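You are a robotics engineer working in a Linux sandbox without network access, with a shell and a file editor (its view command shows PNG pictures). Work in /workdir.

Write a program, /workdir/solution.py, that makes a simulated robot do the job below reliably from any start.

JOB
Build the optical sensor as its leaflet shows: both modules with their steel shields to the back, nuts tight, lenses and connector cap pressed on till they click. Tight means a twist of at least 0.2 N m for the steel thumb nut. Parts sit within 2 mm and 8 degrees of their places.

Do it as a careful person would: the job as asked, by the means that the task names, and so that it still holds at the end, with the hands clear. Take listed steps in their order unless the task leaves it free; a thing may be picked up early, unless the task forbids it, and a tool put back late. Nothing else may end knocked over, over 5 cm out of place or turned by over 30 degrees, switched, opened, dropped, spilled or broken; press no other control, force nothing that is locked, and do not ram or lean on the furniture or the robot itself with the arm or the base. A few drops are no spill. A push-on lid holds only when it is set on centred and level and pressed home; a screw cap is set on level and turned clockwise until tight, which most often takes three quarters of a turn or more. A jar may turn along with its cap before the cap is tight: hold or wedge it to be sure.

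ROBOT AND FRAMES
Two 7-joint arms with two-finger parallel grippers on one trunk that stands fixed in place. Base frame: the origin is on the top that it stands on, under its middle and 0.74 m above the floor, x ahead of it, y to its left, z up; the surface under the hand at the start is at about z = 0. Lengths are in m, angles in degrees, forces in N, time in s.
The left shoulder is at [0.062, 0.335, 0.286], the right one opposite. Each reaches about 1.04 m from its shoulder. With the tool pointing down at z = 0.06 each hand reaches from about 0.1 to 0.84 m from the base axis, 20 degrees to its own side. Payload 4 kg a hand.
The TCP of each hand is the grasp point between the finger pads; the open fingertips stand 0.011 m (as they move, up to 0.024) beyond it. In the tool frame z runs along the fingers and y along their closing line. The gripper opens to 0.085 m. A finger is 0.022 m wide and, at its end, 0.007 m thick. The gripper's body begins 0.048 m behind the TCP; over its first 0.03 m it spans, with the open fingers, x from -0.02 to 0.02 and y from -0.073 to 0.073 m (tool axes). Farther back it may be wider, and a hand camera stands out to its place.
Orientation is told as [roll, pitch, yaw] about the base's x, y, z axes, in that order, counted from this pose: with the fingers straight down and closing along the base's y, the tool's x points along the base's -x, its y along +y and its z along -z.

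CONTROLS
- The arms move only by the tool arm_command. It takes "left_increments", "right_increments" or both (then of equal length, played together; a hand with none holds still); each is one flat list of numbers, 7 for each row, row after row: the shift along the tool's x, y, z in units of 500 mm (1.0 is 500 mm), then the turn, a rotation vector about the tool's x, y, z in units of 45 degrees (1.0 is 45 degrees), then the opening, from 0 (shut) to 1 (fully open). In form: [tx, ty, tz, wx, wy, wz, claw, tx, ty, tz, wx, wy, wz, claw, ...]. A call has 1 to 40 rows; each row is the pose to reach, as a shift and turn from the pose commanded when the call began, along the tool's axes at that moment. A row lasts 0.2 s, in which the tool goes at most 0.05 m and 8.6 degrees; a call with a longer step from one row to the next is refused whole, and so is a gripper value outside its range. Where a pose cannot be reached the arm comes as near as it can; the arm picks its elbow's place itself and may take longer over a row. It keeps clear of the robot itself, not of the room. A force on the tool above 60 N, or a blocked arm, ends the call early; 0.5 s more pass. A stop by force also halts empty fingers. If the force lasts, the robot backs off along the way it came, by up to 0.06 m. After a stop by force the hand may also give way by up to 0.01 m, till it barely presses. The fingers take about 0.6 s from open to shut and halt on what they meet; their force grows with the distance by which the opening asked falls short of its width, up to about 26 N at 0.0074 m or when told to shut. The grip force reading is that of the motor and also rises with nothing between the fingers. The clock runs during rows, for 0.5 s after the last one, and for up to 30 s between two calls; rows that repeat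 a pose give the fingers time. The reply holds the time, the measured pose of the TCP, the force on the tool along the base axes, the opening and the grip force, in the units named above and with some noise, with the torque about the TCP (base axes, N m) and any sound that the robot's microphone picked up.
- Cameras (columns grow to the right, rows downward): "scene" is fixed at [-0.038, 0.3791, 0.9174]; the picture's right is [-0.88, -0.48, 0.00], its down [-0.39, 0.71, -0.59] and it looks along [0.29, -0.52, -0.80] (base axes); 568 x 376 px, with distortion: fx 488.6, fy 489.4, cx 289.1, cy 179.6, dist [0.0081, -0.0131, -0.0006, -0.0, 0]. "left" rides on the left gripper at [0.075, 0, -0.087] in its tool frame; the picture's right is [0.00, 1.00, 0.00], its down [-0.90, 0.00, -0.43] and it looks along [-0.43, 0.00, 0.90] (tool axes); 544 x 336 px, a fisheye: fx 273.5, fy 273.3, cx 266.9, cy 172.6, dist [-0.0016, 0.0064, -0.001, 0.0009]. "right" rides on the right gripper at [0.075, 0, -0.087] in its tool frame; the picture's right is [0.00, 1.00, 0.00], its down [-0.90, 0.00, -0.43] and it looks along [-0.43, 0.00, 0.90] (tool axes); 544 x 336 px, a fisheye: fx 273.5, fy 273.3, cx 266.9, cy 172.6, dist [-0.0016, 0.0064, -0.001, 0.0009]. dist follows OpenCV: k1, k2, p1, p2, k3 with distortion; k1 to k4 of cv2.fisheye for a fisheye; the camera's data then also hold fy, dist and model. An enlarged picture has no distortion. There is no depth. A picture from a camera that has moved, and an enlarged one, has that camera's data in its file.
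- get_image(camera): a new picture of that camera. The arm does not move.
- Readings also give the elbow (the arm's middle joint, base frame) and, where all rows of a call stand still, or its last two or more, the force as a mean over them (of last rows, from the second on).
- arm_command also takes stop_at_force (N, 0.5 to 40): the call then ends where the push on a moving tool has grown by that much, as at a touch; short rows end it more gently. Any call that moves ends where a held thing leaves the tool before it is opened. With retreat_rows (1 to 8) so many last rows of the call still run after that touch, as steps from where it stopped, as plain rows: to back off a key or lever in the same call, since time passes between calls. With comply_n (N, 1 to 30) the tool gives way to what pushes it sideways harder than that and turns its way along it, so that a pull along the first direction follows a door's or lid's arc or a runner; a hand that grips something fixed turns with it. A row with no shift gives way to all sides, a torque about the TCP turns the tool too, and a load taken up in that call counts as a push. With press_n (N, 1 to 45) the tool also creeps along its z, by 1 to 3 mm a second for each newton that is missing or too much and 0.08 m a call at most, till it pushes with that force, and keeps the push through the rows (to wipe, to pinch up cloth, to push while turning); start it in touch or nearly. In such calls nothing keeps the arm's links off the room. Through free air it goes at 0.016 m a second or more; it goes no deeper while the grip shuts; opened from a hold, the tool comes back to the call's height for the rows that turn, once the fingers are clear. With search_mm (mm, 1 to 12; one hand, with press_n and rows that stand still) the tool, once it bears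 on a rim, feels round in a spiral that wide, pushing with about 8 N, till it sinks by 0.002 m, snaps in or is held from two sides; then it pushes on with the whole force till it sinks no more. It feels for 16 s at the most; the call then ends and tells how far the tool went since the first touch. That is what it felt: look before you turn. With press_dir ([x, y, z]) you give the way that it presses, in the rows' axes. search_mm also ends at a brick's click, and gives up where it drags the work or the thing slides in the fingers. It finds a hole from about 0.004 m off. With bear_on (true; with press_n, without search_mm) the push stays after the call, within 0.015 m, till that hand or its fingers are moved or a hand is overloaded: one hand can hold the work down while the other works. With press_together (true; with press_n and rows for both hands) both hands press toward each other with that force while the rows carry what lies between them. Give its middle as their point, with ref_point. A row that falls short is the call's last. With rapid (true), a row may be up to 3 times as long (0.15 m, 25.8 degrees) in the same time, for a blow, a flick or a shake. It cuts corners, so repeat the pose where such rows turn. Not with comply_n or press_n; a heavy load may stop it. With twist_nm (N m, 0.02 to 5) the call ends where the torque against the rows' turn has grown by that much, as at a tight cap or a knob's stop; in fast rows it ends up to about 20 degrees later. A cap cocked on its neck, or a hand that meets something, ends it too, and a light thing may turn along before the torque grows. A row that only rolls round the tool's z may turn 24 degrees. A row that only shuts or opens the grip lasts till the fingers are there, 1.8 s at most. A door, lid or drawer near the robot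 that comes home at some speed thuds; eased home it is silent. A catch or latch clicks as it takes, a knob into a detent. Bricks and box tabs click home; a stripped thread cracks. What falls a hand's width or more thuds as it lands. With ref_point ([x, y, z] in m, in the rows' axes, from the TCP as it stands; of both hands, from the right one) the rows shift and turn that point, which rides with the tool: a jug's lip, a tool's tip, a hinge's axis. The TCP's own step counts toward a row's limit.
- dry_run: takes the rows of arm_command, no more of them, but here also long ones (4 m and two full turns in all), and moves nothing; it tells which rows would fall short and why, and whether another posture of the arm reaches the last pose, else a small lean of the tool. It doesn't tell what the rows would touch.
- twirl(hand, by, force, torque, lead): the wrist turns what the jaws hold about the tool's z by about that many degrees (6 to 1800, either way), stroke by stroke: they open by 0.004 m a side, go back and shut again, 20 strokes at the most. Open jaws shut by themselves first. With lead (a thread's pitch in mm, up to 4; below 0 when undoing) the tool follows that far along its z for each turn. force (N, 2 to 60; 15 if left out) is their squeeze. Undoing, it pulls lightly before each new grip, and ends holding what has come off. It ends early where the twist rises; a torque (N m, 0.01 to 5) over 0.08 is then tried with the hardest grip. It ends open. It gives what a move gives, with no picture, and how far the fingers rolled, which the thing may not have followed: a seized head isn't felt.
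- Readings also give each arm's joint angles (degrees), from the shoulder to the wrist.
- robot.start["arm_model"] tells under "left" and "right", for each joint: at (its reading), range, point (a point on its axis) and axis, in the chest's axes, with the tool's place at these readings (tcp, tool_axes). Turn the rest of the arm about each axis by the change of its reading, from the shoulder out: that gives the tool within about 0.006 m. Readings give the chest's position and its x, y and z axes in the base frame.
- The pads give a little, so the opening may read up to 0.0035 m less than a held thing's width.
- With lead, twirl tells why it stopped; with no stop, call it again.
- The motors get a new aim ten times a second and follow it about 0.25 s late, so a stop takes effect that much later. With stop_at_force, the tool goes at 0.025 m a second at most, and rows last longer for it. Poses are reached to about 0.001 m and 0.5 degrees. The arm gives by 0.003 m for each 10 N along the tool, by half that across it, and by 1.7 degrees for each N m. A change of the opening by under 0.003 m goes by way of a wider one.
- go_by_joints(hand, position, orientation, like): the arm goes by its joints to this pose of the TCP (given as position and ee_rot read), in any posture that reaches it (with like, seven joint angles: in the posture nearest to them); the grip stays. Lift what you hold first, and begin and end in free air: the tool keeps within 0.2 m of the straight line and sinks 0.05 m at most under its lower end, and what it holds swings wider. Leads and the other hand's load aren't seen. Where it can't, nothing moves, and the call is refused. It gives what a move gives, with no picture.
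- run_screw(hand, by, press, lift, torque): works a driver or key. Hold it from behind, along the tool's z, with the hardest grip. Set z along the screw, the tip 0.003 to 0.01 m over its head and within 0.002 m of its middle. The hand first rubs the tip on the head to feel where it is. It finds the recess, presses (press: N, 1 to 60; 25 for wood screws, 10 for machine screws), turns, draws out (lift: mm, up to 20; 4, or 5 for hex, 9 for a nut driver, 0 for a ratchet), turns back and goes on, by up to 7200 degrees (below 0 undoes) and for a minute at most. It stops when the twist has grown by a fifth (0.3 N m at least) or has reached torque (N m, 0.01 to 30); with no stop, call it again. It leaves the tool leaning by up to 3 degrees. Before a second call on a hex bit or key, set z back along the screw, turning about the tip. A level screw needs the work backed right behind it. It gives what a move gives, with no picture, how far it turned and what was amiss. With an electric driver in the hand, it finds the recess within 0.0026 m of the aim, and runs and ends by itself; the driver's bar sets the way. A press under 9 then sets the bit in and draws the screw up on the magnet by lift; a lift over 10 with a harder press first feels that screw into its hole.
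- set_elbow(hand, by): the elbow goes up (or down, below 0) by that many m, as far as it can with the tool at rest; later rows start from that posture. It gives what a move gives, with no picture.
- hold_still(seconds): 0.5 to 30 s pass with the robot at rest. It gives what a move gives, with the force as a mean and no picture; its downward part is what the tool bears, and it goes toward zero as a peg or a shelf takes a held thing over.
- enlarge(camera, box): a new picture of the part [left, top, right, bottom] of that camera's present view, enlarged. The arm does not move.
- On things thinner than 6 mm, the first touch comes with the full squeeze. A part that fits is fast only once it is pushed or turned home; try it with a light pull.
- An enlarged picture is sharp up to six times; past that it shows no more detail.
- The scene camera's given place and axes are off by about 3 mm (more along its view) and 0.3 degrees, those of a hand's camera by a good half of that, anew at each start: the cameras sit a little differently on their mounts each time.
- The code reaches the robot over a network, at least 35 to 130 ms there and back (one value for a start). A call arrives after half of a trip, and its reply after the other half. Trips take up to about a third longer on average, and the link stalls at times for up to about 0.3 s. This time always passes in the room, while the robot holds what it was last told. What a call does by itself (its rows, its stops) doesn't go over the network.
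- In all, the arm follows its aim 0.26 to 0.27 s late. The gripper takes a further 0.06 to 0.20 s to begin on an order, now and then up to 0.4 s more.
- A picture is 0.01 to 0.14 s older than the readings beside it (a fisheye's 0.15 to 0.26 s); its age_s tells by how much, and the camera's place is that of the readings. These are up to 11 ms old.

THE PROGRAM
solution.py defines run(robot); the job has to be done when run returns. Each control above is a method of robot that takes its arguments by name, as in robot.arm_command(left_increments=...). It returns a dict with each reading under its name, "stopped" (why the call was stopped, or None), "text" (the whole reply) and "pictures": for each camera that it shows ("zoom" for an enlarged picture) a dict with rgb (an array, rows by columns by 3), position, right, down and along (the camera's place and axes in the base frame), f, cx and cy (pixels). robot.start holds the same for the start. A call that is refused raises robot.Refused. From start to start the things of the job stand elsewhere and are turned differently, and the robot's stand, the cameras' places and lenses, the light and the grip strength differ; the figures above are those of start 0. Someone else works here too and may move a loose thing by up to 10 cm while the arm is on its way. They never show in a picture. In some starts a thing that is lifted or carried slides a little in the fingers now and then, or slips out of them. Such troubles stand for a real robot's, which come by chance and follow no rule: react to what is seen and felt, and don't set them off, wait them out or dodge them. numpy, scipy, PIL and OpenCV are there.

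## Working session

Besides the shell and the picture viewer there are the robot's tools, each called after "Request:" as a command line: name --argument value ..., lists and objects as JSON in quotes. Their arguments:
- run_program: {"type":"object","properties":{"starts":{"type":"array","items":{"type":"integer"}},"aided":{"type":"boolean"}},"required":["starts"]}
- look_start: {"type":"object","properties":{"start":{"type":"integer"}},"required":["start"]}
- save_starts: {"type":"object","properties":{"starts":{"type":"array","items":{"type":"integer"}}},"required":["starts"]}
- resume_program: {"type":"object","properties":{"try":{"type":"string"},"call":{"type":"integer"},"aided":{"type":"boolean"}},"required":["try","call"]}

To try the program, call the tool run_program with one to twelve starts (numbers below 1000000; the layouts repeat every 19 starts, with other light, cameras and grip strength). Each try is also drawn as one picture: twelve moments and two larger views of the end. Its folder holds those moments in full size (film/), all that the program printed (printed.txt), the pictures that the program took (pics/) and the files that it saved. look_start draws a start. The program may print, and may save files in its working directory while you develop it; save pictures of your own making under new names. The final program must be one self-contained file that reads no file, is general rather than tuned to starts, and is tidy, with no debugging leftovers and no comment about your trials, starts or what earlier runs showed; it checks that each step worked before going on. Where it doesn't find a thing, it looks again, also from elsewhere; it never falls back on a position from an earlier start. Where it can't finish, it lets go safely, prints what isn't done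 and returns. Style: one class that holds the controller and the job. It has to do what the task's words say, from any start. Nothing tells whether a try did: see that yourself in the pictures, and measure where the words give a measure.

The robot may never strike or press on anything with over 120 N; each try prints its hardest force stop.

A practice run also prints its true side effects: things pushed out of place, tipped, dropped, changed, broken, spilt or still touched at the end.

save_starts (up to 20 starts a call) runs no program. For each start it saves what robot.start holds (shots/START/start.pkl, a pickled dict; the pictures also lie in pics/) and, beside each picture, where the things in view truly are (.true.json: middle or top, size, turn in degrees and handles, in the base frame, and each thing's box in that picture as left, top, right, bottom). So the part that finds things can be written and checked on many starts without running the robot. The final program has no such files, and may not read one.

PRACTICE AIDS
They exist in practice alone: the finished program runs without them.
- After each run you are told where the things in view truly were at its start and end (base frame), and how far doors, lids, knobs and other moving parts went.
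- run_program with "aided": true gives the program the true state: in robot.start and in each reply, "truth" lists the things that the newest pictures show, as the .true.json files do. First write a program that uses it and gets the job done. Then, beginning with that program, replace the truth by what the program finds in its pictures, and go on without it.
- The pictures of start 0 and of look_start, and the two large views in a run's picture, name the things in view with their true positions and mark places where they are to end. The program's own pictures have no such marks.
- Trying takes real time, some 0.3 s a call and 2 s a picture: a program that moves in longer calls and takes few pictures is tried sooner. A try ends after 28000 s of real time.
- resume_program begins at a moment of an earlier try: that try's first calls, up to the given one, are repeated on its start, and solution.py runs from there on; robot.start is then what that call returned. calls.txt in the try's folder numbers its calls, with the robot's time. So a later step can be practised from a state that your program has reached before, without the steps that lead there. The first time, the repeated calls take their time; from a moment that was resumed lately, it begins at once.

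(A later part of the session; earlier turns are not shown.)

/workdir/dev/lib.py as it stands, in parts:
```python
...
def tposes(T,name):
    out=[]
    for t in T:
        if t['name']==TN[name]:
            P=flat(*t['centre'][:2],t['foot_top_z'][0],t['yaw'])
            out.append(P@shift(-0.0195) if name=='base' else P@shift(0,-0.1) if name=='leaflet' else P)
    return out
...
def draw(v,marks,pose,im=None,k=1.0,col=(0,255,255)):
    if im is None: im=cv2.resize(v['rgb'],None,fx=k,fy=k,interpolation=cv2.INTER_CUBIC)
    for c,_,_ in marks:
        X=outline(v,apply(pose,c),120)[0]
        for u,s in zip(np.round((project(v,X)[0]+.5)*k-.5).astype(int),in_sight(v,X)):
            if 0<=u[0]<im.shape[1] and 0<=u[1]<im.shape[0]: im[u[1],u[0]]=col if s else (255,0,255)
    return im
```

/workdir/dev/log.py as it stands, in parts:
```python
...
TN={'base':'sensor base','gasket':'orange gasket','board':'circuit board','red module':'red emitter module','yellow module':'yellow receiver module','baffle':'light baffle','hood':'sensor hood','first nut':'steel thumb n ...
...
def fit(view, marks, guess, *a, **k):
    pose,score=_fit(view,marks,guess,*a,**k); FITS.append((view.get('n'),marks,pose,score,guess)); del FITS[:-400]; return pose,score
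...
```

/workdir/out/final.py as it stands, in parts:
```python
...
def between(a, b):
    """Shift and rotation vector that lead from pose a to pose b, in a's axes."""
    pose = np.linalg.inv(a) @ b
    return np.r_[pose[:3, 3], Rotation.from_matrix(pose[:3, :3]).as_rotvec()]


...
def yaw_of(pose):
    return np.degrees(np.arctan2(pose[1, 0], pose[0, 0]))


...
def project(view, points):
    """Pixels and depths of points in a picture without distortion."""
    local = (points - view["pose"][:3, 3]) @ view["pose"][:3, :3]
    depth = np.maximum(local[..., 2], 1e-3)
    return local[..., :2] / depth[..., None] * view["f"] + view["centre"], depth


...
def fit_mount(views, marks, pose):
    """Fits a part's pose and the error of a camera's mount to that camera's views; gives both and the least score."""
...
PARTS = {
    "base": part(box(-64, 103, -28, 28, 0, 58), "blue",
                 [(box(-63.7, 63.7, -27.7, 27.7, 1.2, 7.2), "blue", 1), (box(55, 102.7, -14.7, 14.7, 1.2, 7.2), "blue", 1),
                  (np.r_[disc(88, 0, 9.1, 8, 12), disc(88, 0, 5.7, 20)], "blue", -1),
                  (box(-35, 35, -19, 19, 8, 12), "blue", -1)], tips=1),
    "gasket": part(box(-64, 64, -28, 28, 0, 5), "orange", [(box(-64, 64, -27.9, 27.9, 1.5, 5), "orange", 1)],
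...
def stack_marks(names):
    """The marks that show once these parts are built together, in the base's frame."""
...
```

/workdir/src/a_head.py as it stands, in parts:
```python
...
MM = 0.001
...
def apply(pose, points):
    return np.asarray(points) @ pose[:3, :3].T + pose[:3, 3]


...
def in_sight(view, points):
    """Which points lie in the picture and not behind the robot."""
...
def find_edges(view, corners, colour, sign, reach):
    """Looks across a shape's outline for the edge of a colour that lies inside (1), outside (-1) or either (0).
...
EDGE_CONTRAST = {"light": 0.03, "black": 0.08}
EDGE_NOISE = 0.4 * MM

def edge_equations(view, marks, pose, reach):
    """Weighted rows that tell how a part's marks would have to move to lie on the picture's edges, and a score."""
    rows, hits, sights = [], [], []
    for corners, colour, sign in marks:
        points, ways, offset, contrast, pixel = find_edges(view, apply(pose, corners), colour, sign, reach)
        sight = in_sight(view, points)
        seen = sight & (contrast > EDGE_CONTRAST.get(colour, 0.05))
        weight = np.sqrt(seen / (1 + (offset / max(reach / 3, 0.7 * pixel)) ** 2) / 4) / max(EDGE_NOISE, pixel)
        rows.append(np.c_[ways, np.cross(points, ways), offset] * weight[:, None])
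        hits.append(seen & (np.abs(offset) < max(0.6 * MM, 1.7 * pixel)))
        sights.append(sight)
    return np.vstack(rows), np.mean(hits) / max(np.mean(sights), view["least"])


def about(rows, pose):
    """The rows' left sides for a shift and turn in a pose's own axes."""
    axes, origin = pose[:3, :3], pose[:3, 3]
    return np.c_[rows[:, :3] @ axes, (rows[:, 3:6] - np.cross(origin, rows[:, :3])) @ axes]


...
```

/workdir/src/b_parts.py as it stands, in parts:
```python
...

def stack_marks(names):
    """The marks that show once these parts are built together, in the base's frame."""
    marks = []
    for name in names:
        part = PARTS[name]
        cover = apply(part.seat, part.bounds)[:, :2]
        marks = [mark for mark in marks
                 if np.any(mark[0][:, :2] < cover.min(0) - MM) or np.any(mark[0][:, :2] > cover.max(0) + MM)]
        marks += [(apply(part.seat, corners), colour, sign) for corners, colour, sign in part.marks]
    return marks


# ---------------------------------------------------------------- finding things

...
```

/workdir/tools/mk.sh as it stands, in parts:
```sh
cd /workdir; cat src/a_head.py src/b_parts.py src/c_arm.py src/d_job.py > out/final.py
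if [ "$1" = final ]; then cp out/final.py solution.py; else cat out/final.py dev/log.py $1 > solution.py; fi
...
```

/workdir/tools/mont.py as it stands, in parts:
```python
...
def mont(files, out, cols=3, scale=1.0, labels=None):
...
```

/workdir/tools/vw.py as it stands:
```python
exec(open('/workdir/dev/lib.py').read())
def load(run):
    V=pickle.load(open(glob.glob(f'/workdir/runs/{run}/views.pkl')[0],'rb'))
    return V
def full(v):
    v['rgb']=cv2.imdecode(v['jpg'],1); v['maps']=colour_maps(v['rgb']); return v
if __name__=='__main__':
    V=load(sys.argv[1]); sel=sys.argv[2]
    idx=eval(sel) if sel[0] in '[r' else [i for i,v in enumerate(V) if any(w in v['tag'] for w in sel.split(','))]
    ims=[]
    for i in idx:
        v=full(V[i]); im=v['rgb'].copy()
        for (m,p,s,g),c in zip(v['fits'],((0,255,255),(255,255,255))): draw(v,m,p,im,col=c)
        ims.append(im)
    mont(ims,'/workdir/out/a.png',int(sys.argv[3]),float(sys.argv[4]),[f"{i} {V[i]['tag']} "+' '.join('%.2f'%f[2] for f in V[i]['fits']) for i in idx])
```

```bash
cd /workdir; cat > dev/c1.py <<'EOF'
exec(open('/workdir/tools/vw.py').read().split("if __name__")[0])
def d6(a,b):
    s=between(a,b); return np.r_[s[:3]*1000,np.degrees(s[3:])]
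for run,idx,built in (('019_start4',range(20,26),['base']),('019_start0',range(20,26),['base']),('019_start4',range(110,116),list(PARTS)[:6])):
    V=load(run); vs=[full(V[i]) for i in idx]
    P=tposes(vs[0]['truth'],'base')[0]; print(run,P[:3,3]*1000,yaw_of(P))
    marks=stack_marks(built)
    for v in vs:
        p,s=fit(v,marks,P); T=v['tool']
        e=(p-P)[:3,3]*1000
        p2,s2=fit(v,marks,P,np.array([.05,.05,.05,1e-5,1e-5,1]))
        print(' tool',T[:3,3]*1000,'yaw %.0f'%yaw_of(T),'f %.0f'%v['f'],v['rgb'].shape,'s %.2f'%s,'err world',e,'tool',T[:3,:3].T@e,'yaw %.2f'%d6(P,p)[5],'| free z',T[:3,:3].T@(p2-P)[:3,3]*1000)
    m,p,s=fit_mount(vs,marks,P); print(' mount',d6(np.eye(4),m),'base',(p-P)[:3,3]*1000,d6(P,p)[5],s)
    for v in vs:
        v2=dict(v,pose=v['pose']@m); q,s=fit(v2,marks,p); print('   resid tool',v['tool'][:3,:3].T@(q-p)[:3,3]*1000,'%.2f'%d6(p,q)[5])
EOF
python3 dev/c1.py
```

```text
019_start4 [ 438.45 -193.06    0.  ] 119.0
 tool [ 435.3 -190.1   90. ] yaw 118 f 421 (544, 544, 3) s 0.81 err world [-0.03 -0.22 -0.  ] tool [-0.18 -0.13 -0.  ] yaw -0.35 | free z [ 0.04 -0.18  3.09]
 tool [ 434.8 -191.6  189.5] yaw 118 f 620 (544, 544, 3) s 0.83 err world [-0.29 -0.13 -0.  ] tool [ 0.03 -0.31  0.  ] yaw -0.34 | free z [ 0.2  -0.29  2.7 ]
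 tool [ 415.2 -183.8   90. ] yaw 29 f 324 (544, 544, 3) s 0.74 err world [ 0.46 -1.95 -0.  ] tool [-0.53  1.93 -0.  ] yaw -0.50 | free z [-1.29  1.1   3.43]
 tool [ 414.6 -182.7  188.4] yaw 29 f 579 (544, 544, 3) s 0.82 err world [ 0.43 -2.1  -0.  ] tool [-0.62  2.05 -0.  ] yaw -0.39 | free z [-1.22  1.5   3.36]
 tool [ 424.4 -162.1   90.3] yaw -76 f 383 (544, 544, 3) s 0.67 err world [-1.93 -2.13 -0.  ] tool [1.61 2.38 0.  ] yaw -0.41 | free z [1.36 2.23 2.75]
 tool [ 425.2 -163.1  189.3] yaw -76 f 563 (544, 544, 3) s 0.86 err world [-1.51 -2.51 -0.  ] tool [2.09 2.06 0.  ] yaw -0.39 | free z [1.45 2.11 1.99]
 mount [-1.25  1.32 -2.28 -0.05  0.05  0.01] base [-0.96 -1.01 -0.  ] -0.3569072125901591 0.7633928571428571
   resid tool [0.11 0.06 0.  ] 0.00
   resid tool [0.19 0.02 0.  ] 0.03
   resid tool [-0.1  -0.37  0.  ] -0.01
   resid tool [-0.18  0.11  0.  ] 0.03
   resid tool [ 0.27 -0.05 -0.  ] -0.06
   resid tool [ 0.11 -0.09 -0.  ] -0.03
019_start0 [ 386.26 -160.7     0.  ] -137.0
 tool [ 383.8 -184.2   90.2] yaw 133 f 327 (544, 544, 3) s 0.67 err world [ 1.29 -0.5  -0.  ] tool [-1.24  0.6  -0.  ] yaw -0.05 | free z [-1.89  0.17  2.91]
 tool [ 383.4 -184.7  190.3] yaw 133 f 585 (544, 544, 3) s 0.87 err world [ 1.55 -0.52 -0.  ] tool [-1.44  0.78 -0.  ] yaw 0.03 | free z [-1.9   0.52  2.36]
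 tool [ 359.7 -180.3   89.7] yaw 28 f 385 (544, 544, 3) s 0.69 err world [-1.77 -1.93 -0.  ] tool [-2.47  0.88  0.01] yaw -0.00 | free z [-2.87  0.67  1.8 ]
 tool [ 359.8 -180.4  189.8] yaw 28 f 568 (544, 544, 3) s 0.87 err world [-2.3  -1.92 -0.  ] tool [-2.93  0.62  0.01] yaw -0.07 | free z [-3.14  0.56  1.22]
 tool [ 369.9 -159.2   90.5] yaw -77 f 305 (544, 544, 3) s 0.80 err world [-1.77  1.48 -0.  ] tool [-1.84  1.38 -0.  ] yaw -0.20 | free z [-2.46  2.07  2.03]
 tool [ 369.9 -159.1  190.3] yaw -77 f 536 (544, 544, 3) s 0.88 err world [-2.16  1.7  -0.  ] tool [-2.15  1.71  0.  ] yaw -0.11 | free z [-2.56  2.04  2.05]
 mount [-0.99 -0.84 -2.76  0.1  -0.03  0.02] base [-0.91  0.   -0.  ] -0.04665864025099801 0.7321428571428571
   resid tool [-0.01 -0.19 -0.  ] 0.01
   resid tool [-0.03  0.1   0.  ] 0.06
   resid tool [ 0.17 -0.02 -0.  ] 0.04
   resid tool [-0.05 -0.18  0.  ] -0.00
   resid tool [-0.   0.1  0. ] -0.07
   resid tool [0.08 0.03 0.  ] -0.02
019_start4 [ 438.45 -193.06    0.  ] 119.0
 tool [ 418.7 -191.2   90.4] yaw 43 f 327 (544, 544, 3) s 0.73 err world [-3.37  0.82 -0.  ] tool [-1.89 -2.9  -0.01] yaw -0.56 | free z [-2.42 -2.87  1.24]
 tool [ 418.5 -191.5  189.5] yaw 43 f 552 (544, 544, 3) s 0.74 err world [-3.69  0.11 -0.  ] tool [-2.61 -2.6  -0.01] yaw -0.66 | free z [-2.78 -2.62  0.66]
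 tool [ 419.3 -170.7   90.5] yaw -47 f 381 (544, 544, 3) s 0.72 err world [-0.86  3.09 -0.  ] tool [-2.84 -1.5  -0.  ] yaw -0.80 | free z [-3.   -1.47  0.71]
 tool [ 419.6 -170.9  189.5] yaw -47 f 580 (544, 544, 3) s 0.70 err world [-0.88  3.07  0.  ] tool [-2.83 -1.47 -0.01] yaw -0.79 | free z [-2.76 -1.47 -0.31]
 tool [ 442.8 -174.2   89.7] yaw -152 f 323 (544, 544, 3) s 0.74 err world [ 1.78 -0.9  -0.  ] tool [-1.14 -1.64  0.  ] yaw -0.99 | free z [-1.35 -1.71  0.59]
 tool [ 442.  -174.6  190.9] yaw -152 f 584 (544, 544, 3) s 0.76 err world [ 1.76 -0.55 -0.  ] tool [-1.29 -1.33  0.  ] yaw -1.03 | free z [-1.35 -1.34  0.27]
 mount [ 2.28 -1.57 -1.49  0.04 -0.05 -0.07] base [-0.93  0.16 -0.  ] -0.7775397003944191 0.7012987012987013
   resid tool [ 0.47 -0.06  0.  ] 0.21
   resid tool [0.03 0.09 0.  ] 0.18
   resid tool [-0.09  0.08 -0.  ] 0.01
   resid tool [-0.06 -0.07 -0.  ] 0.05
   resid tool [ 0.05 -0.21 -0.  ] -0.12
   resid tool [ 0.06  0.02 -0.  ] -0.17
```

```bash
cd /workdir; python3 tools/vw.py 019_start4 "[20,21,22,23,24,25]" 3 0.9
```

```text
(no output)
```

```bash
cd /workdir; cat > dev/c2.py <<'EOF'
exec(open('/workdir/tools/vw.py').read().split("if __name__")[0])
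V=load(sys.argv[1]); idx=eval(sys.argv[2])
mont([full(V[i])['rgb'] for i in idx],'/workdir/out/a.png',int(sys.argv[3]),float(sys.argv[4]),[f"{i} {V[i]['tag']}" for i in idx])
EOF
python3 dev/c2.py 019_start4 "[20,30,55,93,108,120]" 3 1.1
```

```text
(no output)
```

View /workdir/out/a.png

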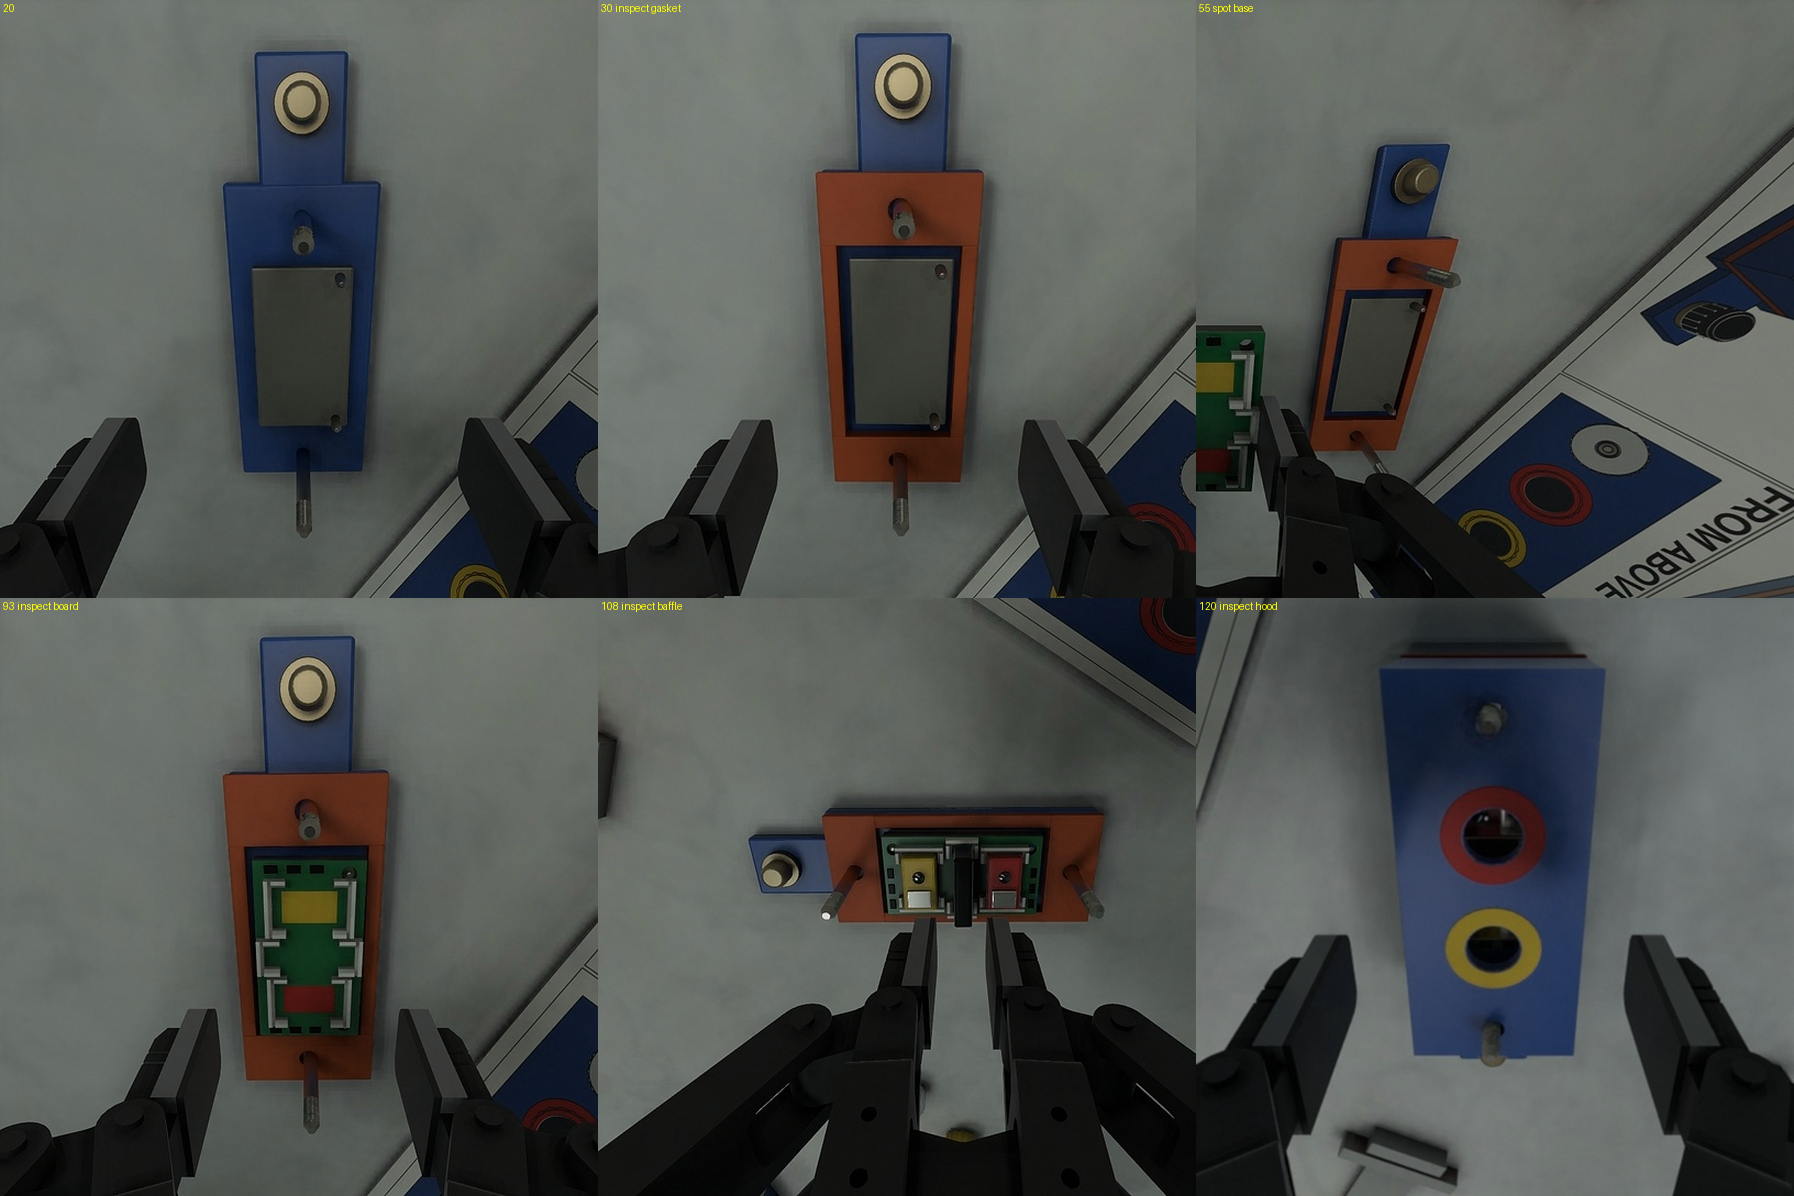

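```bash
cd /workdir; grep -E "#(82|83|84|85|86|89|9[0-9]|10[0-9]|11[0-6]|22[7-9]|23[0-9]) " runs/019_start0/log.txt | cut -c1-210; sed -n 114,118p runs/019_start0/calls.txt | cut -c1-250
```

```text
  131 #82    . arm r  [333.5 236.8  25.2] F [-0.1, 0.1, -0.6] w39.9 g25  
  133 #83    . arm r  [333.5 237.2  34.7] F [-0.2, 0.3, 0.6] w39.9 g25  
  134 #84    . arm r  [333.  237.1  95.6] F [-0.3, -0.2, -0.1] w39.9 g25  
  137 #85    . go_ r  [ 449.5 -229.5   95.6] F [0.2, 0.5, 1.0] w39.9 g26  
  140 #89    . arm r  [ 384.5 -159.5   95.3] F [0.5, -0.4, 0.0] w39.9 g26  
  143 #90    . arm r {'stop_at_force': 4} [ 384.9 -159.7   49.1] F [-0.5, -0.2, -1.1] w39.9 g25  
  144 #91    . arm r  [ 384.9 -159.7   49.2] F [0.1, 0.2, -0.8] w39.9 g26  
  146 #92    . arm r {'stop_at_force': 4} [ 384.1 -160.1   46.3] F [0.1, -0.7, -0.1] w39.9 g26  stopped in row 5 (right hand): the force on the tool changed by as much as was asked; the commanded pose now l
  147 #93    . arm r {'stop_at_force': 9} [ 384.  -160.1   46.3] F [-0.2, -0.2, 0.7] w39.9 g26  stopped in row 4 (right hand): the force on the tool changed by as much as was asked; the commanded pose now l
  147 #93 lowered board: off [-0.7 -0.3 -9.1 -0.1 -0.   0.3]
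  150 #94    . arm r  [ 384.6 -159.7   95.6] F [-1.0, 0.4, -0.1] w39.9 g27  
  151 #95    . go_ r  [ 450.2 -229.2   95. ] F [0.0, 0.0, -0.9] w39.9 g25  
  152 #97 spot base v35 s=0.72 moved [-4.7  0.2  0.2] truth err [ 1.  -1.3 -0.   0.8] tilt 0
  152 #98 grip board v36 s=0.95 [-1.4 -0.8  0.8] [ 0.  -0.3  0.1] truth err [ 0.7 -0.2 -0.9 -0.6] tilt 0
  154 #99    . arm r  [ 385.5 -160.5   96.1] F [0.9, -0.6, -0.2] w39.7 g24  
  157 #100    . arm r {'stop_at_force': 4} [ 385.  -160.7   48.8] F [-0.1, 0.1, -0.4] w39.3 g23  
  158 #101    . arm r  [ 384.4 -159.8   50.2] F [0.1, 0.0, -0.6] w39.3 g23  
  159 #102    . arm r {'stop_at_force': 4} [ 384.7 -159.7   49.7] F [-1.2, -0.2, -0.2] w39.3 g24  stopped in row 2 (right hand): the force on the tool changed by as much as was asked; the commanded pose now l
  160 #103    . arm r {'stop_at_force': 9} [ 384.2 -160.    49.4] F [0.6, -0.7, -0.2] w39.8 g23  stopped in row 5 (right hand): the force on the tool changed by as much as was asked; the commanded pose now l
  160 #103 lowered board: off [  0.   -0.6 -12.2   0.1   0.3   0.1]
  163 #104    . arm r  [ 384.1 -160.3   95.1] F [0.0, -0.2, -1.1] w39.2 g23  
  164 #105    . go_ r  [ 450.6 -229.    95. ] F [0.0, 0.1, -0.1] w39.2 g23  
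  165 #107 spot base v37 s=0.72 moved [-0.6 -0.4 -0.5] truth err [ 0.4 -1.7 -0.   0.3] tilt 0
  165 #108 grip board v38 s=0.94 [-0.6 -0.9  3.1] [0.  0.4 0.2] truth err [ 0.2 -0.6  0.5 -0.5] tilt 0
  168 #109    . arm r  [ 385.5 -160.2   95.2] F [-0.5, 0.0, -0.7] w39.2 g24  
  171 #110    . arm r {'stop_at_force': 4} [ 385.2 -159.8   49.5] F [0.4, -0.2, -0.5] w39.2 g23  
  171 #111    . arm r  [ 384.3 -160.1   49.5] F [-0.2, 0.4, 0.1] w39.2 g23  
  173 #112    . arm r {'stop_at_force': 4} [ 385.6 -159.9   48.3] F [0.6, -1.6, 0.2] w39.2 g23  stopped in row 4 (right hand): the force on the tool changed by as much as was asked; the commanded pose now l
  175 #113    . arm r {'stop_at_force': 9} [ 385.7 -159.9   40.7] F [2.7, -1.7, 1.3] w39.2 g24  stopped in row 10 (right hand): the force on the tool changed by as much as was asked; the commanded pose now 
  175 #113 lowered board: off [ 0.6  0.7 -3.5 -0.3 -0.   0.1]
  178 #114    . arm r  [ 384.4 -160.2   95.5] F [-0.2, 0.7, -0.4] w39.2 g23  
  178 #114 SETBACK RuntimeError("the board doesn't go in")
  179 #115    . arm r  [ 384.3 -160.2   95.1] F [0.7, 0.2, 0.2] w39.2 g23  
  179 #115 PUT board [420. -20.   0.]
  184 #116    . go_ r  [420.3 -20.   94.9] F [0.3, -0.2, 0.2] w0.0 g20  stopped (right hand): the held thing left the tool; the commanded pose is now the measured one
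  184 #116 survey ['board', 'base']
  319 #227    . arm r  [101.4  64.   97.1] F [0.3, 0.2, -0.4] w42.3 g0  
  322 #228    . arm r {'stop_at_force': 5} [101.   64.2  41.5] F [-0.5, -0.4, 0.3] w42.3 g0  
  324 #229    . arm r {'stop_at_force': 4} [101.1  64.8  26.7] F [-1.1, 0.8, -0.4] w42.3 g0  
  325 #231 spot yellow module v88 s=0.77 moved [-0.8  0.1 -0.4] truth err [-0.9  0.8  0.  -0.8] tilt 0
  327 #232    . arm r  [101.1  65.   27. ] F [0.2, -0.2, 0.1] w26.1 g26  
  328 #233    . arm r  [101.   64.8  36.6] F [0.1, 0.1, 0.1] w26.1 g25  
  329 #234    . arm r  [101.5  64.7  96.2] F [-0.3, -0.9, -0.7] w26.1 g26  
  329 #234 PUT yellow module [140.  60.   0.]
  333 #235    . go_ r  [ 78.2  80.2 125.2] F [-0.3, -0.5, -0.1] w26.1 g26  
  337 #236    . go_ r  [143.   53.7  96.6] F [-0.7, 0.4, 0.0] w26.1 g26  
  338 #237    . arm r {'stop_at_force': 5} [144.1  53.9  73.1] F [-0.7, 0.0, -0.2] w0.1 g20  stopped in row 7 (right hand): the held thing left the tool; the commanded pose is now the measured one
  338 #237 SETBACK RuntimeError('the yellow module has left the fingers')
  339 #238    . arm r  [144.4  54.1  83.7] F [0.0, 0.0, -0.1] w0.1 g20  
  340 #239    . arm r  [143.8  53.7  95.2] F [-0.2, 0.1, 0.3] w0.1 g20  
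  340 #239 survey ['yellow module', 'base']
114 177.9 s arm_command
115 178.7 s arm_command
116 184.3 s go_by_joints
117 188.6 s go_by_joints
118 189.4 s arm_command
```

```bash
cd /workdir; cat > dev/c3.py <<'EOF'
exec(open('/workdir/tools/vw.py').read().split("if __name__")[0])
V=load('019_start0')
for i in range(89,143):
    v=V[i]
    for t in v['truth']:
        if t['name']==TN['yellow module']:
            u=project(v,np.array([t['centre']]))[0][0]
            if i<107: print(i,t['centre'],t['yaw'],t.get('tilt'),u,v['f'])
EOF
python3 dev/c3.py; python3 dev/c2.py 019_start0 "[67,68,87,88]" 4 0.8
```

```text
89 [0.152, 0.04, 0.005] 120.0 180 [275.59 545.92] 506.9
90 [0.152, 0.04, 0.005] 120.0 180 [461.45 342.05] 546.5
91 [0.152, 0.04, 0.005] 120.0 180 [211.77 538.83] 509.2
92 [0.152, 0.04, 0.005] 120.0 180 [ 23.85 330.5 ] 548.1
93 [0.152, 0.04, 0.005] 120.0 180 [792.53 146.86] 1024.6
94 [0.152, 0.04, 0.005] 120.0 180 [377.46 208.21] 1012.9
95 [0.152, 0.04, 0.005] 120.0 180 [  1.4  264.44] 957.9
96 [0.152, 0.04, 0.005] 120.0 180 [825.81 515.68] 932.2
97 [0.152, 0.04, 0.005] 120.0 180 [405.48 578.32] 896.5
98 [0.152, 0.04, 0.005] 120.0 180 [ 33.   628.82] 824.3
99 [0.152, 0.04, 0.005] 120.0 180 [-228.19  353.77] 851.9
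100 [0.152, 0.04, 0.005] 120.0 180 [-359.65  126.73] 1024.6
101 [0.152, 0.04, 0.005] 120.0 180 [ 62.92 187.69] 998.8
102 [0.152, 0.04, 0.005] 120.0 180 [443.75 248.01] 947.6
103 [0.152, 0.04, 0.005] 120.0 180 [-382.97  495.16] 936.0
104 [0.152, 0.04, 0.005] 120.0 180 [ 39.02 558.11] 897.2
105 [0.152, 0.04, 0.005] 120.0 180 [422.06 613.19] 824.3
106 [0.152, 0.04, 0.005] 120.0 180 [683.22 338.12] 840.6
```

View /workdir/out/a.png

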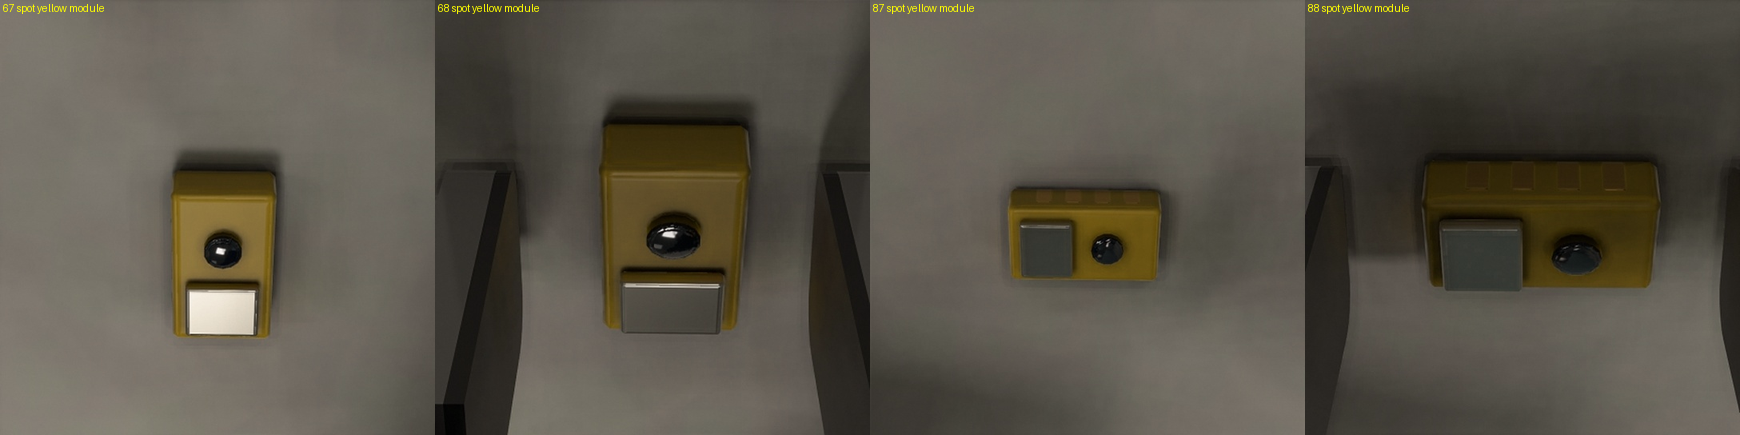

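```bash
cd /workdir; ls runs/019_start4/pics | wc -l; ls runs/019_start4/pics | head -8; ls runs/019_start4/pics | sed 's/.*_//' | sort | uniq -c; stat -c '%y %n' runs/019_start4/{solution.py,log.txt,views.pkl,film.png} runs/019_start0/{solution.py,log.txt,views.pkl,film.png}; python3 - <<'EOF'
import json
T=json.load(open('/workdir/shots/0/pics/000_scene.true.json')) if 0 else None
import glob
f=glob.glob('/workdir/shots/0/**/*scene*.true.json',recursive=True)[0]
T=json.load(open(f))
for t in (T if isinstance(T,list) else T['things']): print({k:v for k,v in t.items() if k not in('box',)})
EOF
du -sh runs; df -h . | tail -1
```

```text
688
000_left.json
000_left.png
000_right.json
000_right.png
000_scene.json
000_scene.png
010_zoom.json
010_zoom.png
      1 left.json
      1 left.png
      1 right.json
      1 right.png
      1 scene.json
      1 scene.png
    341 zoom.json
    341 zoom.png
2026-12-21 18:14:47.286882909 +0000 runs/019_start4/solution.py
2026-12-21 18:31:07.709260245 +0000 runs/019_start4/log.txt
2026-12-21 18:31:07.709260245 +0000 runs/019_start4/views.pkl
1970-01-01 00:00:00.000000000 +0000 runs/019_start4/film.png
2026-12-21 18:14:47.188329879 +0000 runs/019_start0/solution.py
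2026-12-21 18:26:14.273250132 +0000 runs/019_start0/log.txt
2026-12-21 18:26:14.265250132 +0000 runs/019_start0/views.pkl
1970-01-01 00:00:00.000000000 +0000 runs/019_start0/film.png
{'name': 'sensor base', 'centre': [0.372, -0.174, 0.028], 'size': [0.167, 0.056, 0.056], 'yaw': -137.0, 'tilt': 0, 'foot_top_z': [0.0, 0.056]}
{'name': 'orange gasket', 'centre': [0.307, 0.025, 0.013], 'size': [0.128, 0.056, 0.005], 'yaw': -100.0, 'tilt': 0, 'foot_top_z': [0.01, 0.015]}
{'name': 'circuit board', 'centre': [0.334, 0.237, 0.006], 'size': [0.072, 0.04, 0.012], 'yaw': -51.0, 'tilt': 0, 'foot_top_z': [0.0, 0.012]}
{'name': 'light baffle', 'centre': [0.377, 0.128, 0.009], 'size': [0.008, 0.033, 0.017], 'yaw': 164.0, 'tilt': 0, 'foot_top_z': [0.0, 0.017]}
{'name': 'sensor hood', 'centre': [0.459, -0.464, 0.015], 'size': [0.128, 0.056, 0.03], 'yaw': -134.0, 'tilt': 0, 'foot_top_z': [0.0, 0.03]}
{'name': 'red emitter module', 'centre': [0.216, -0.102, 0.005], 'size': [0.015, 0.026, 0.009], 'yaw': 159.0, 'tilt': 0, 'foot_top_z': [0.0, 0.009]}
{'name': 'yellow receiver module', 'centre': [0.103, 0.059, 0.005], 'size': [0.015, 0.026, 0.009], 'yaw': 103.0, 'tilt': 0, 'foot_top_z': [0.0, 0.009]}
{'name': 'red lens barrel', 'centre': [0.232, -0.299, 0.009], 'size': [0.024, 0.024, 0.018], 'yaw': -30.0, 'tilt': 0, 'foot_top_z': [0.0, 0.018]}
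{'name': 'steel thumb nut', 'centre': [0.299, -0.425, 0.008], 'size': [0.025, 0.024, 0.015], 'yaw': 6.0, 'tilt': 0, 'foot_top_z': [0.0, 0.015]}
{'name': 'yellow lens barrel', 'centre': [0.446, -0.294, 0.009], 'size': [0.024, 0.024, 0.018], 'yaw': 39.0, 'tilt': 0, 'foot_top_z': [0.0, 0.018]}
{'name': 'steel thumb nut', 'centre': [0.153, -0.138, 0.008], 'size': [0.025, 0.024, 0.015], 'yaw': 122.0, 'tilt': 0, 'foot_top_z': [0.0, 0.015]}
{'name': 'connector cap', 'centre': [0.18, -0.255, 0.009], 'size': [0.02, 0.019, 0.017], 'yaw': 157.0, 'tilt': 0, 'foot_top_z': [0.0, 0.017]}
{'name': 'sensor leaflet', 'centre': [0.633, -0.108, 0.133], 'size': [0.42, 0.193, 0.265], 'yaw': -90.0, 'tilt': 0, 'foot_top_z': [0.0, 0.265]}
{'name': 'gasket rest', 'centre': [0.307, 0.025, 0.005], 'size': [0.112, 0.062, 0.01], 'yaw': -100.0, 'tilt': 0, 'foot_top_z': [0.0, 0.01]}
841M	runs
/dev/vda        252G  2.3G   79G   3% /
```

```bash
cd /workdir; python3 dev/c2.py 019_start4 "[27,29,32,56,95,97,105,107,117,119,122,123]" 4 0.8
```

```text
(no output)
```

View /workdir/out/a.png

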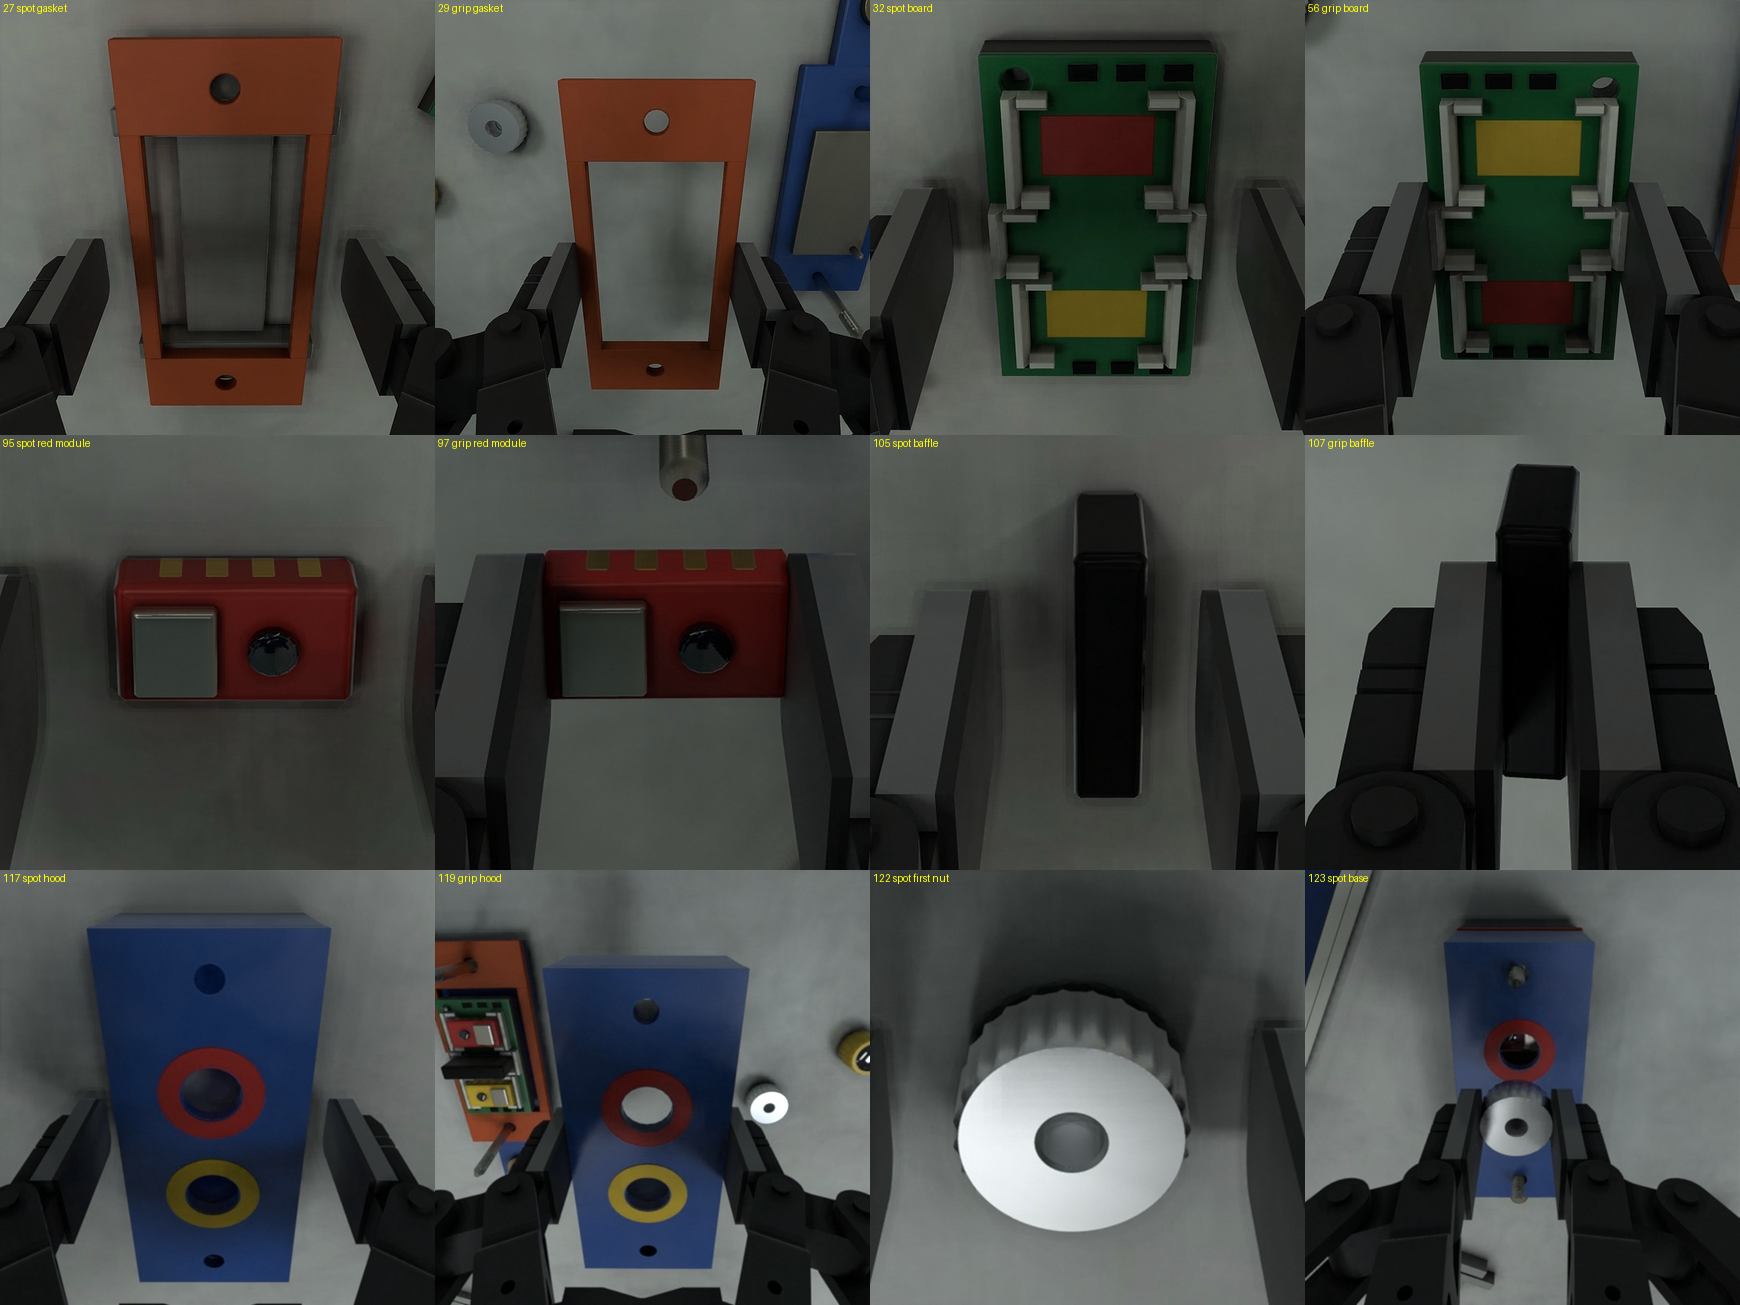

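```bash
cd /workdir; python3 - <<'EOF'
import re
p='src/a_head.py'; s=open(p).read()
old=s[s.index('def edge_equations'):s.index('def about')]
new='''def covered(eye, points, boxes):
    """Which points lie behind one of some boxes (each a low and a high corner), as seen from an eye."""
    ends = (np.reshape(boxes, (-1, 2, 1, 3)) - eye) / (points - eye + 1e-12)
    near, far = ends.min(1).max(2), ends.max(1).min(2)
    return np.any((near < far) & (near < 1), 0)


def edge_equations(view, marks, pose, reach):
    """Weighted rows that tell how a part's marks would have to move to lie on the picture's edges, and a score."""
    rows, counts, inverse = [], np.zeros(3), np.linalg.inv(pose)
    for corners, colour, sign, *covers in marks:
        points, ways, offset, contrast, pixel = find_edges(view, apply(pose, corners), colour, sign, reach)
        bare = ~covered(apply(inverse, view["pose"][:3, 3]), apply(inverse, points), covers)
        sight = bare & in_sight(view, points)
        seen = sight & (contrast > EDGE_CONTRAST.get(colour, 0.05))
        weight = np.sqrt(seen / (1 + (offset / max(reach / 3, 0.7 * pixel)) ** 2) / 4) / max(EDGE_NOISE, pixel)
        rows.append(np.c_[ways, np.cross(points, ways), offset] * weight[:, None])
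        counts += np.sum([seen & (np.abs(offset) < max(0.6 * MM, 1.7 * pixel)), sight, bare], 1)
    return np.vstack(rows), counts[0] / max(counts[1], view["least"] * counts[2], 1)


'''
s=s.replace(old,new); open(p,'w').write(s)
p='src/b_parts.py'; s=open(p).read()
old=s[s.index('def stack_marks'):s.index('# ---------------------------------------------------------------- finding things')]
new='''def stack_marks(names, shown=PARTS):
    """The marks of some of the parts that are built together, in the base's frame, with the boxes that cover them."""
    marks = []
    for name in names:
        part = PARTS[name]
        cover = apply(part.seat, part.bounds[[0, -1]]) + np.array([(0.5, 0.5, 0), (-0.5, -0.5, -1.5)]) * MM
        marks = [(*mark, cover) for mark in marks if not np.all((mark[0] > cover[0]) & (mark[0] < cover[1]))]
        marks += [(apply(part.seat, corners), colour, sign) for corners, colour, sign in part.marks if name in shown]
    return marks


'''
s=s.replace(old,new); open(p,'w').write(s)
p='dev/lib.py'; s=open(p).read()
s=s.replace("for c,_,_ in marks:","for c,_,_,*cov in marks:").replace("in_sight(v,X)):","in_sight(v,X)&~covered(apply(np.linalg.inv(pose),v['pose'][:3,3]),apply(np.linalg.inv(pose),X),cov)):"); open(p,'w').write(s)
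EOF
cat > dev/c4.py <<'EOF'
exec(open('/workdir/tools/vw.py').read().split("if __name__")[0])
def d6(a,b):
    s=between(a,b); return np.r_[s[:3]*1000,np.degrees(s[3:])][[0,1,5]]
N=list(PARTS)
for run,items in (('019_start4',[(28,1),(30,2),(33,2),(55,2),(57,2),(64,2),(73,2),(82,2),(91,2),(93,3),(96,3),(98,4),(101,4),(103,5),(106,5),(108,6),(118,6),(120,7),(123,7)]),('019_start0',[(28,1),(30,2),(33,2),(35,2),(37,2),(59,2),(61,3),(64,3),(66,4)])):
    V=load(run); vs=[full(V[i]) for i in range(20,26)]
    P=tposes(vs[0]['truth'],'base')[0]; m,P,s=fit_mount(vs,stack_marks(['base']),P)
    print(run)
    for i,n in items:
        v=full(V[i]); out=[]
        u,s=fit(v,stack_marks(N[:n]),P); out.append(f'all {d6(P,u)} {s:.2f}')
        for sh in (['base'],['board'],['base','board'],['hood']):
            if all(q in N[:n] for q in sh) and (n<7 or 'board' not in sh):
                p,s=fit(v,stack_marks(N[:n],sh),u,np.array([.002,.002,1e-5,1e-5,1e-5,.02]),(2.5,1.5,1,1)); out.append(f"{'+'.join(sh)} {d6(P,p)} {s:.2f}")
        print(i,v['tag'][:7],n,tposes(v['truth'],'base')[0][:2,3]*1000,' | '.join(out))
EOF
python3 dev/c4.py
```

```text
019_start4
28 spot ba 1 [ 438.45 -193.06] all [-0.03  0.35 -0.11] 0.80 | base [-0.03  0.39 -0.13] 0.78
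30 inspect 2 [ 438.45 -193.06] all [-0.23  0.52 -0.25] 0.93 | base [-0.2   0.19 -0.03] 0.91
33 spot ba 2 [ 438.45 -193.06] all [-0.88  0.77 -0.16] 0.66 | base [-0.59  0.59 -0.19] 0.41
55 spot ba 2 [ 438.45 -193.06] all [ 0.    1.37 -0.72] 0.74 | base [ 0.03  1.24 -0.69] 0.68
57 spot ba 2 [ 438.45 -193.06] all [-0.    1.56 -0.7 ] 0.73 | base [ 0.01  1.46 -0.67] 0.67
64 spot ba 2 [ 438.45 -193.06] all [-0.09  1.67 -0.67] 0.72 | base [-0.08  1.57 -0.63] 0.67
73 spot ba 2 [ 438.45 -193.06] all [ 0.08  1.57 -0.72] 0.72 | base [ 0.09  1.51 -0.73] 0.68
82 spot ba 2 [ 438.45 -193.06] all [-0.08  1.36 -0.65] 0.74 | base [-0.05  1.21 -0.59] 0.69
91 spot ba 2 [ 438.45 -193.06] all [ 0.1   1.16 -0.66] 0.72 | base [ 0.12  1.1  -0.66] 0.68
93 inspect 3 [ 438.45 -193.06] all [ 0.02  0.74 -0.29] 0.86 | base [-0.27  0.35 -0.02] 0.90 | board [ 0.14  0.61 -0.65] 0.90 | base+board [ 0.02  0.6  -0.21] 0.88
96 spot ba 3 [ 438.45 -193.06] all [-0.05  0.36 -0.43] 0.89 | base [-0.05  0.36 -0.43] 0.00 | board [-0.04  0.24 -0.41] 0.93 | base+board [-0.04  0.24 -0.41] 0.93
98 inspect 4 [ 438.45 -193.06] all [ 0.19  0.69 -0.44] 0.86 | base [ 0.14  0.46 -0.26] 0.87 | board [ 0.21  0.44 -0.65] 0.89 | base+board [ 0.19  0.41 -0.25] 0.90
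101 spot ba 4 [ 438.45 -193.06] all [ 0.12  0.76 -0.45] 0.87 | base [ 0.19  0.52 -0.28] 0.97 | board [ 0.14  0.46 -0.6 ] 0.88 | base+board [ 0.15  0.43 -0.24] 0.93
103 inspect 5 [ 438.45 -193.06] all [-0.23  0.69 -0.37] 0.77 | base [-0.19  0.13 -0.01] 0.94 | board [ 0.69  0.56 -0.47] 0.79 | base+board [-0.12  0.56 -0.3 ] 0.83
106 spot ba 5 [ 438.45 -193.06] all [ 0.16  0.33 -0.28] 0.82 | base [ 0.23  0.17 -0.18] 0.79 | board [ 0.27 -0.27 -0.8 ] 0.84 | base+board [ 0.3  -0.29  0.11] 0.82
108 inspect 6 [ 438.45 -193.06] all [-0.13  0.47 -0.32] 0.82 | base [-0.19 -0.03 -0.02] 0.92 | board [ 0.29 -0.38 -0.11] 0.73 | base+board [-0.07 -0.18  0.08] 0.88
118 spot ba 6 [ 438.45 -193.06] all [ 1.14 -1.02 -0.18] 0.74 | base [ 1.15 -0.75 -0.16] 0.15 | board [ 0.66 -0.2  -0.21] 0.57 | base+board [ 0.65 -0.37 -0.19] 0.40
120 inspect 7 [ 438.45 -193.06] all [ 1.43 -0.61 -0.17] 0.75 | base [ 2.63 -0.61 -0.18] 0.23 | hood [ 1.46 -0.61 -0.15] 0.96
123 spot ba 7 [ 438.45 -193.06] all [ 1.63 -0.71 -0.23] 0.54 | base [ 3.21 -0.71 -0.19] 0.41 | hood [ 1.64 -0.72 -0.26] 0.69
019_start0
28 spot ba 1 [ 386.26 -160.7 ] all [-0.28 -0.4   0.16] 0.76 | base [-0.27 -0.39  0.18] 0.77
30 inspect 2 [ 386.26 -160.7 ] all [ 0.19 -0.79  0.32] 0.74 | base [ 0.06 -0.51  0.18] 0.67
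33 spot ba 2 [ 386.26 -160.7 ] all [-0.24 -0.79  0.26] 0.69 | base [ 0.28 -0.39  0.07] 0.59
35 spot ba 2 [ 386.26 -160.7 ] all [ 0.15 -0.38  0.76] 0.73 | base [ 0.2  -0.15  0.65] 0.57
37 spot ba 2 [ 386.26 -160.7 ] all [-0.44 -0.71  0.23] 0.75 | base [-0.25 -0.48  0.16] 0.64
59 spot ba 2 [ 385.26 -160.7 ] all [-0.86 -0.79  0.34] 0.73 | base [-0.89 -0.54  0.26] 0.59
61 inspect 3 [ 385.26 -160.7 ] all [-0.05 -1.15  0.4 ] 0.84 | base [-0.48 -0.99  0.36] 0.62 | board [-0.05 -1.15  0.24] 0.90 | base+board [-0.06 -1.12  0.43] 0.80
64 spot ba 3 [ 385.26 -160.7 ] all [-0.02 -1.43  0.36] 0.87 | base [-0.24 -1.37  0.4 ] 0.43 | board [-0.04 -1.45  0.25] 0.95 | base+board [-0.05 -1.43  0.41] 0.85
66 inspect 4 [ 385.26 -160.7 ] all [-0.18 -1.41  0.4 ] 0.89 | base [-0.26 -1.06  0.36] 0.38 | board [-0.25 -1.36  0.28] 0.89 | base+board [-0.23 -1.35  0.5 ] 0.79
```

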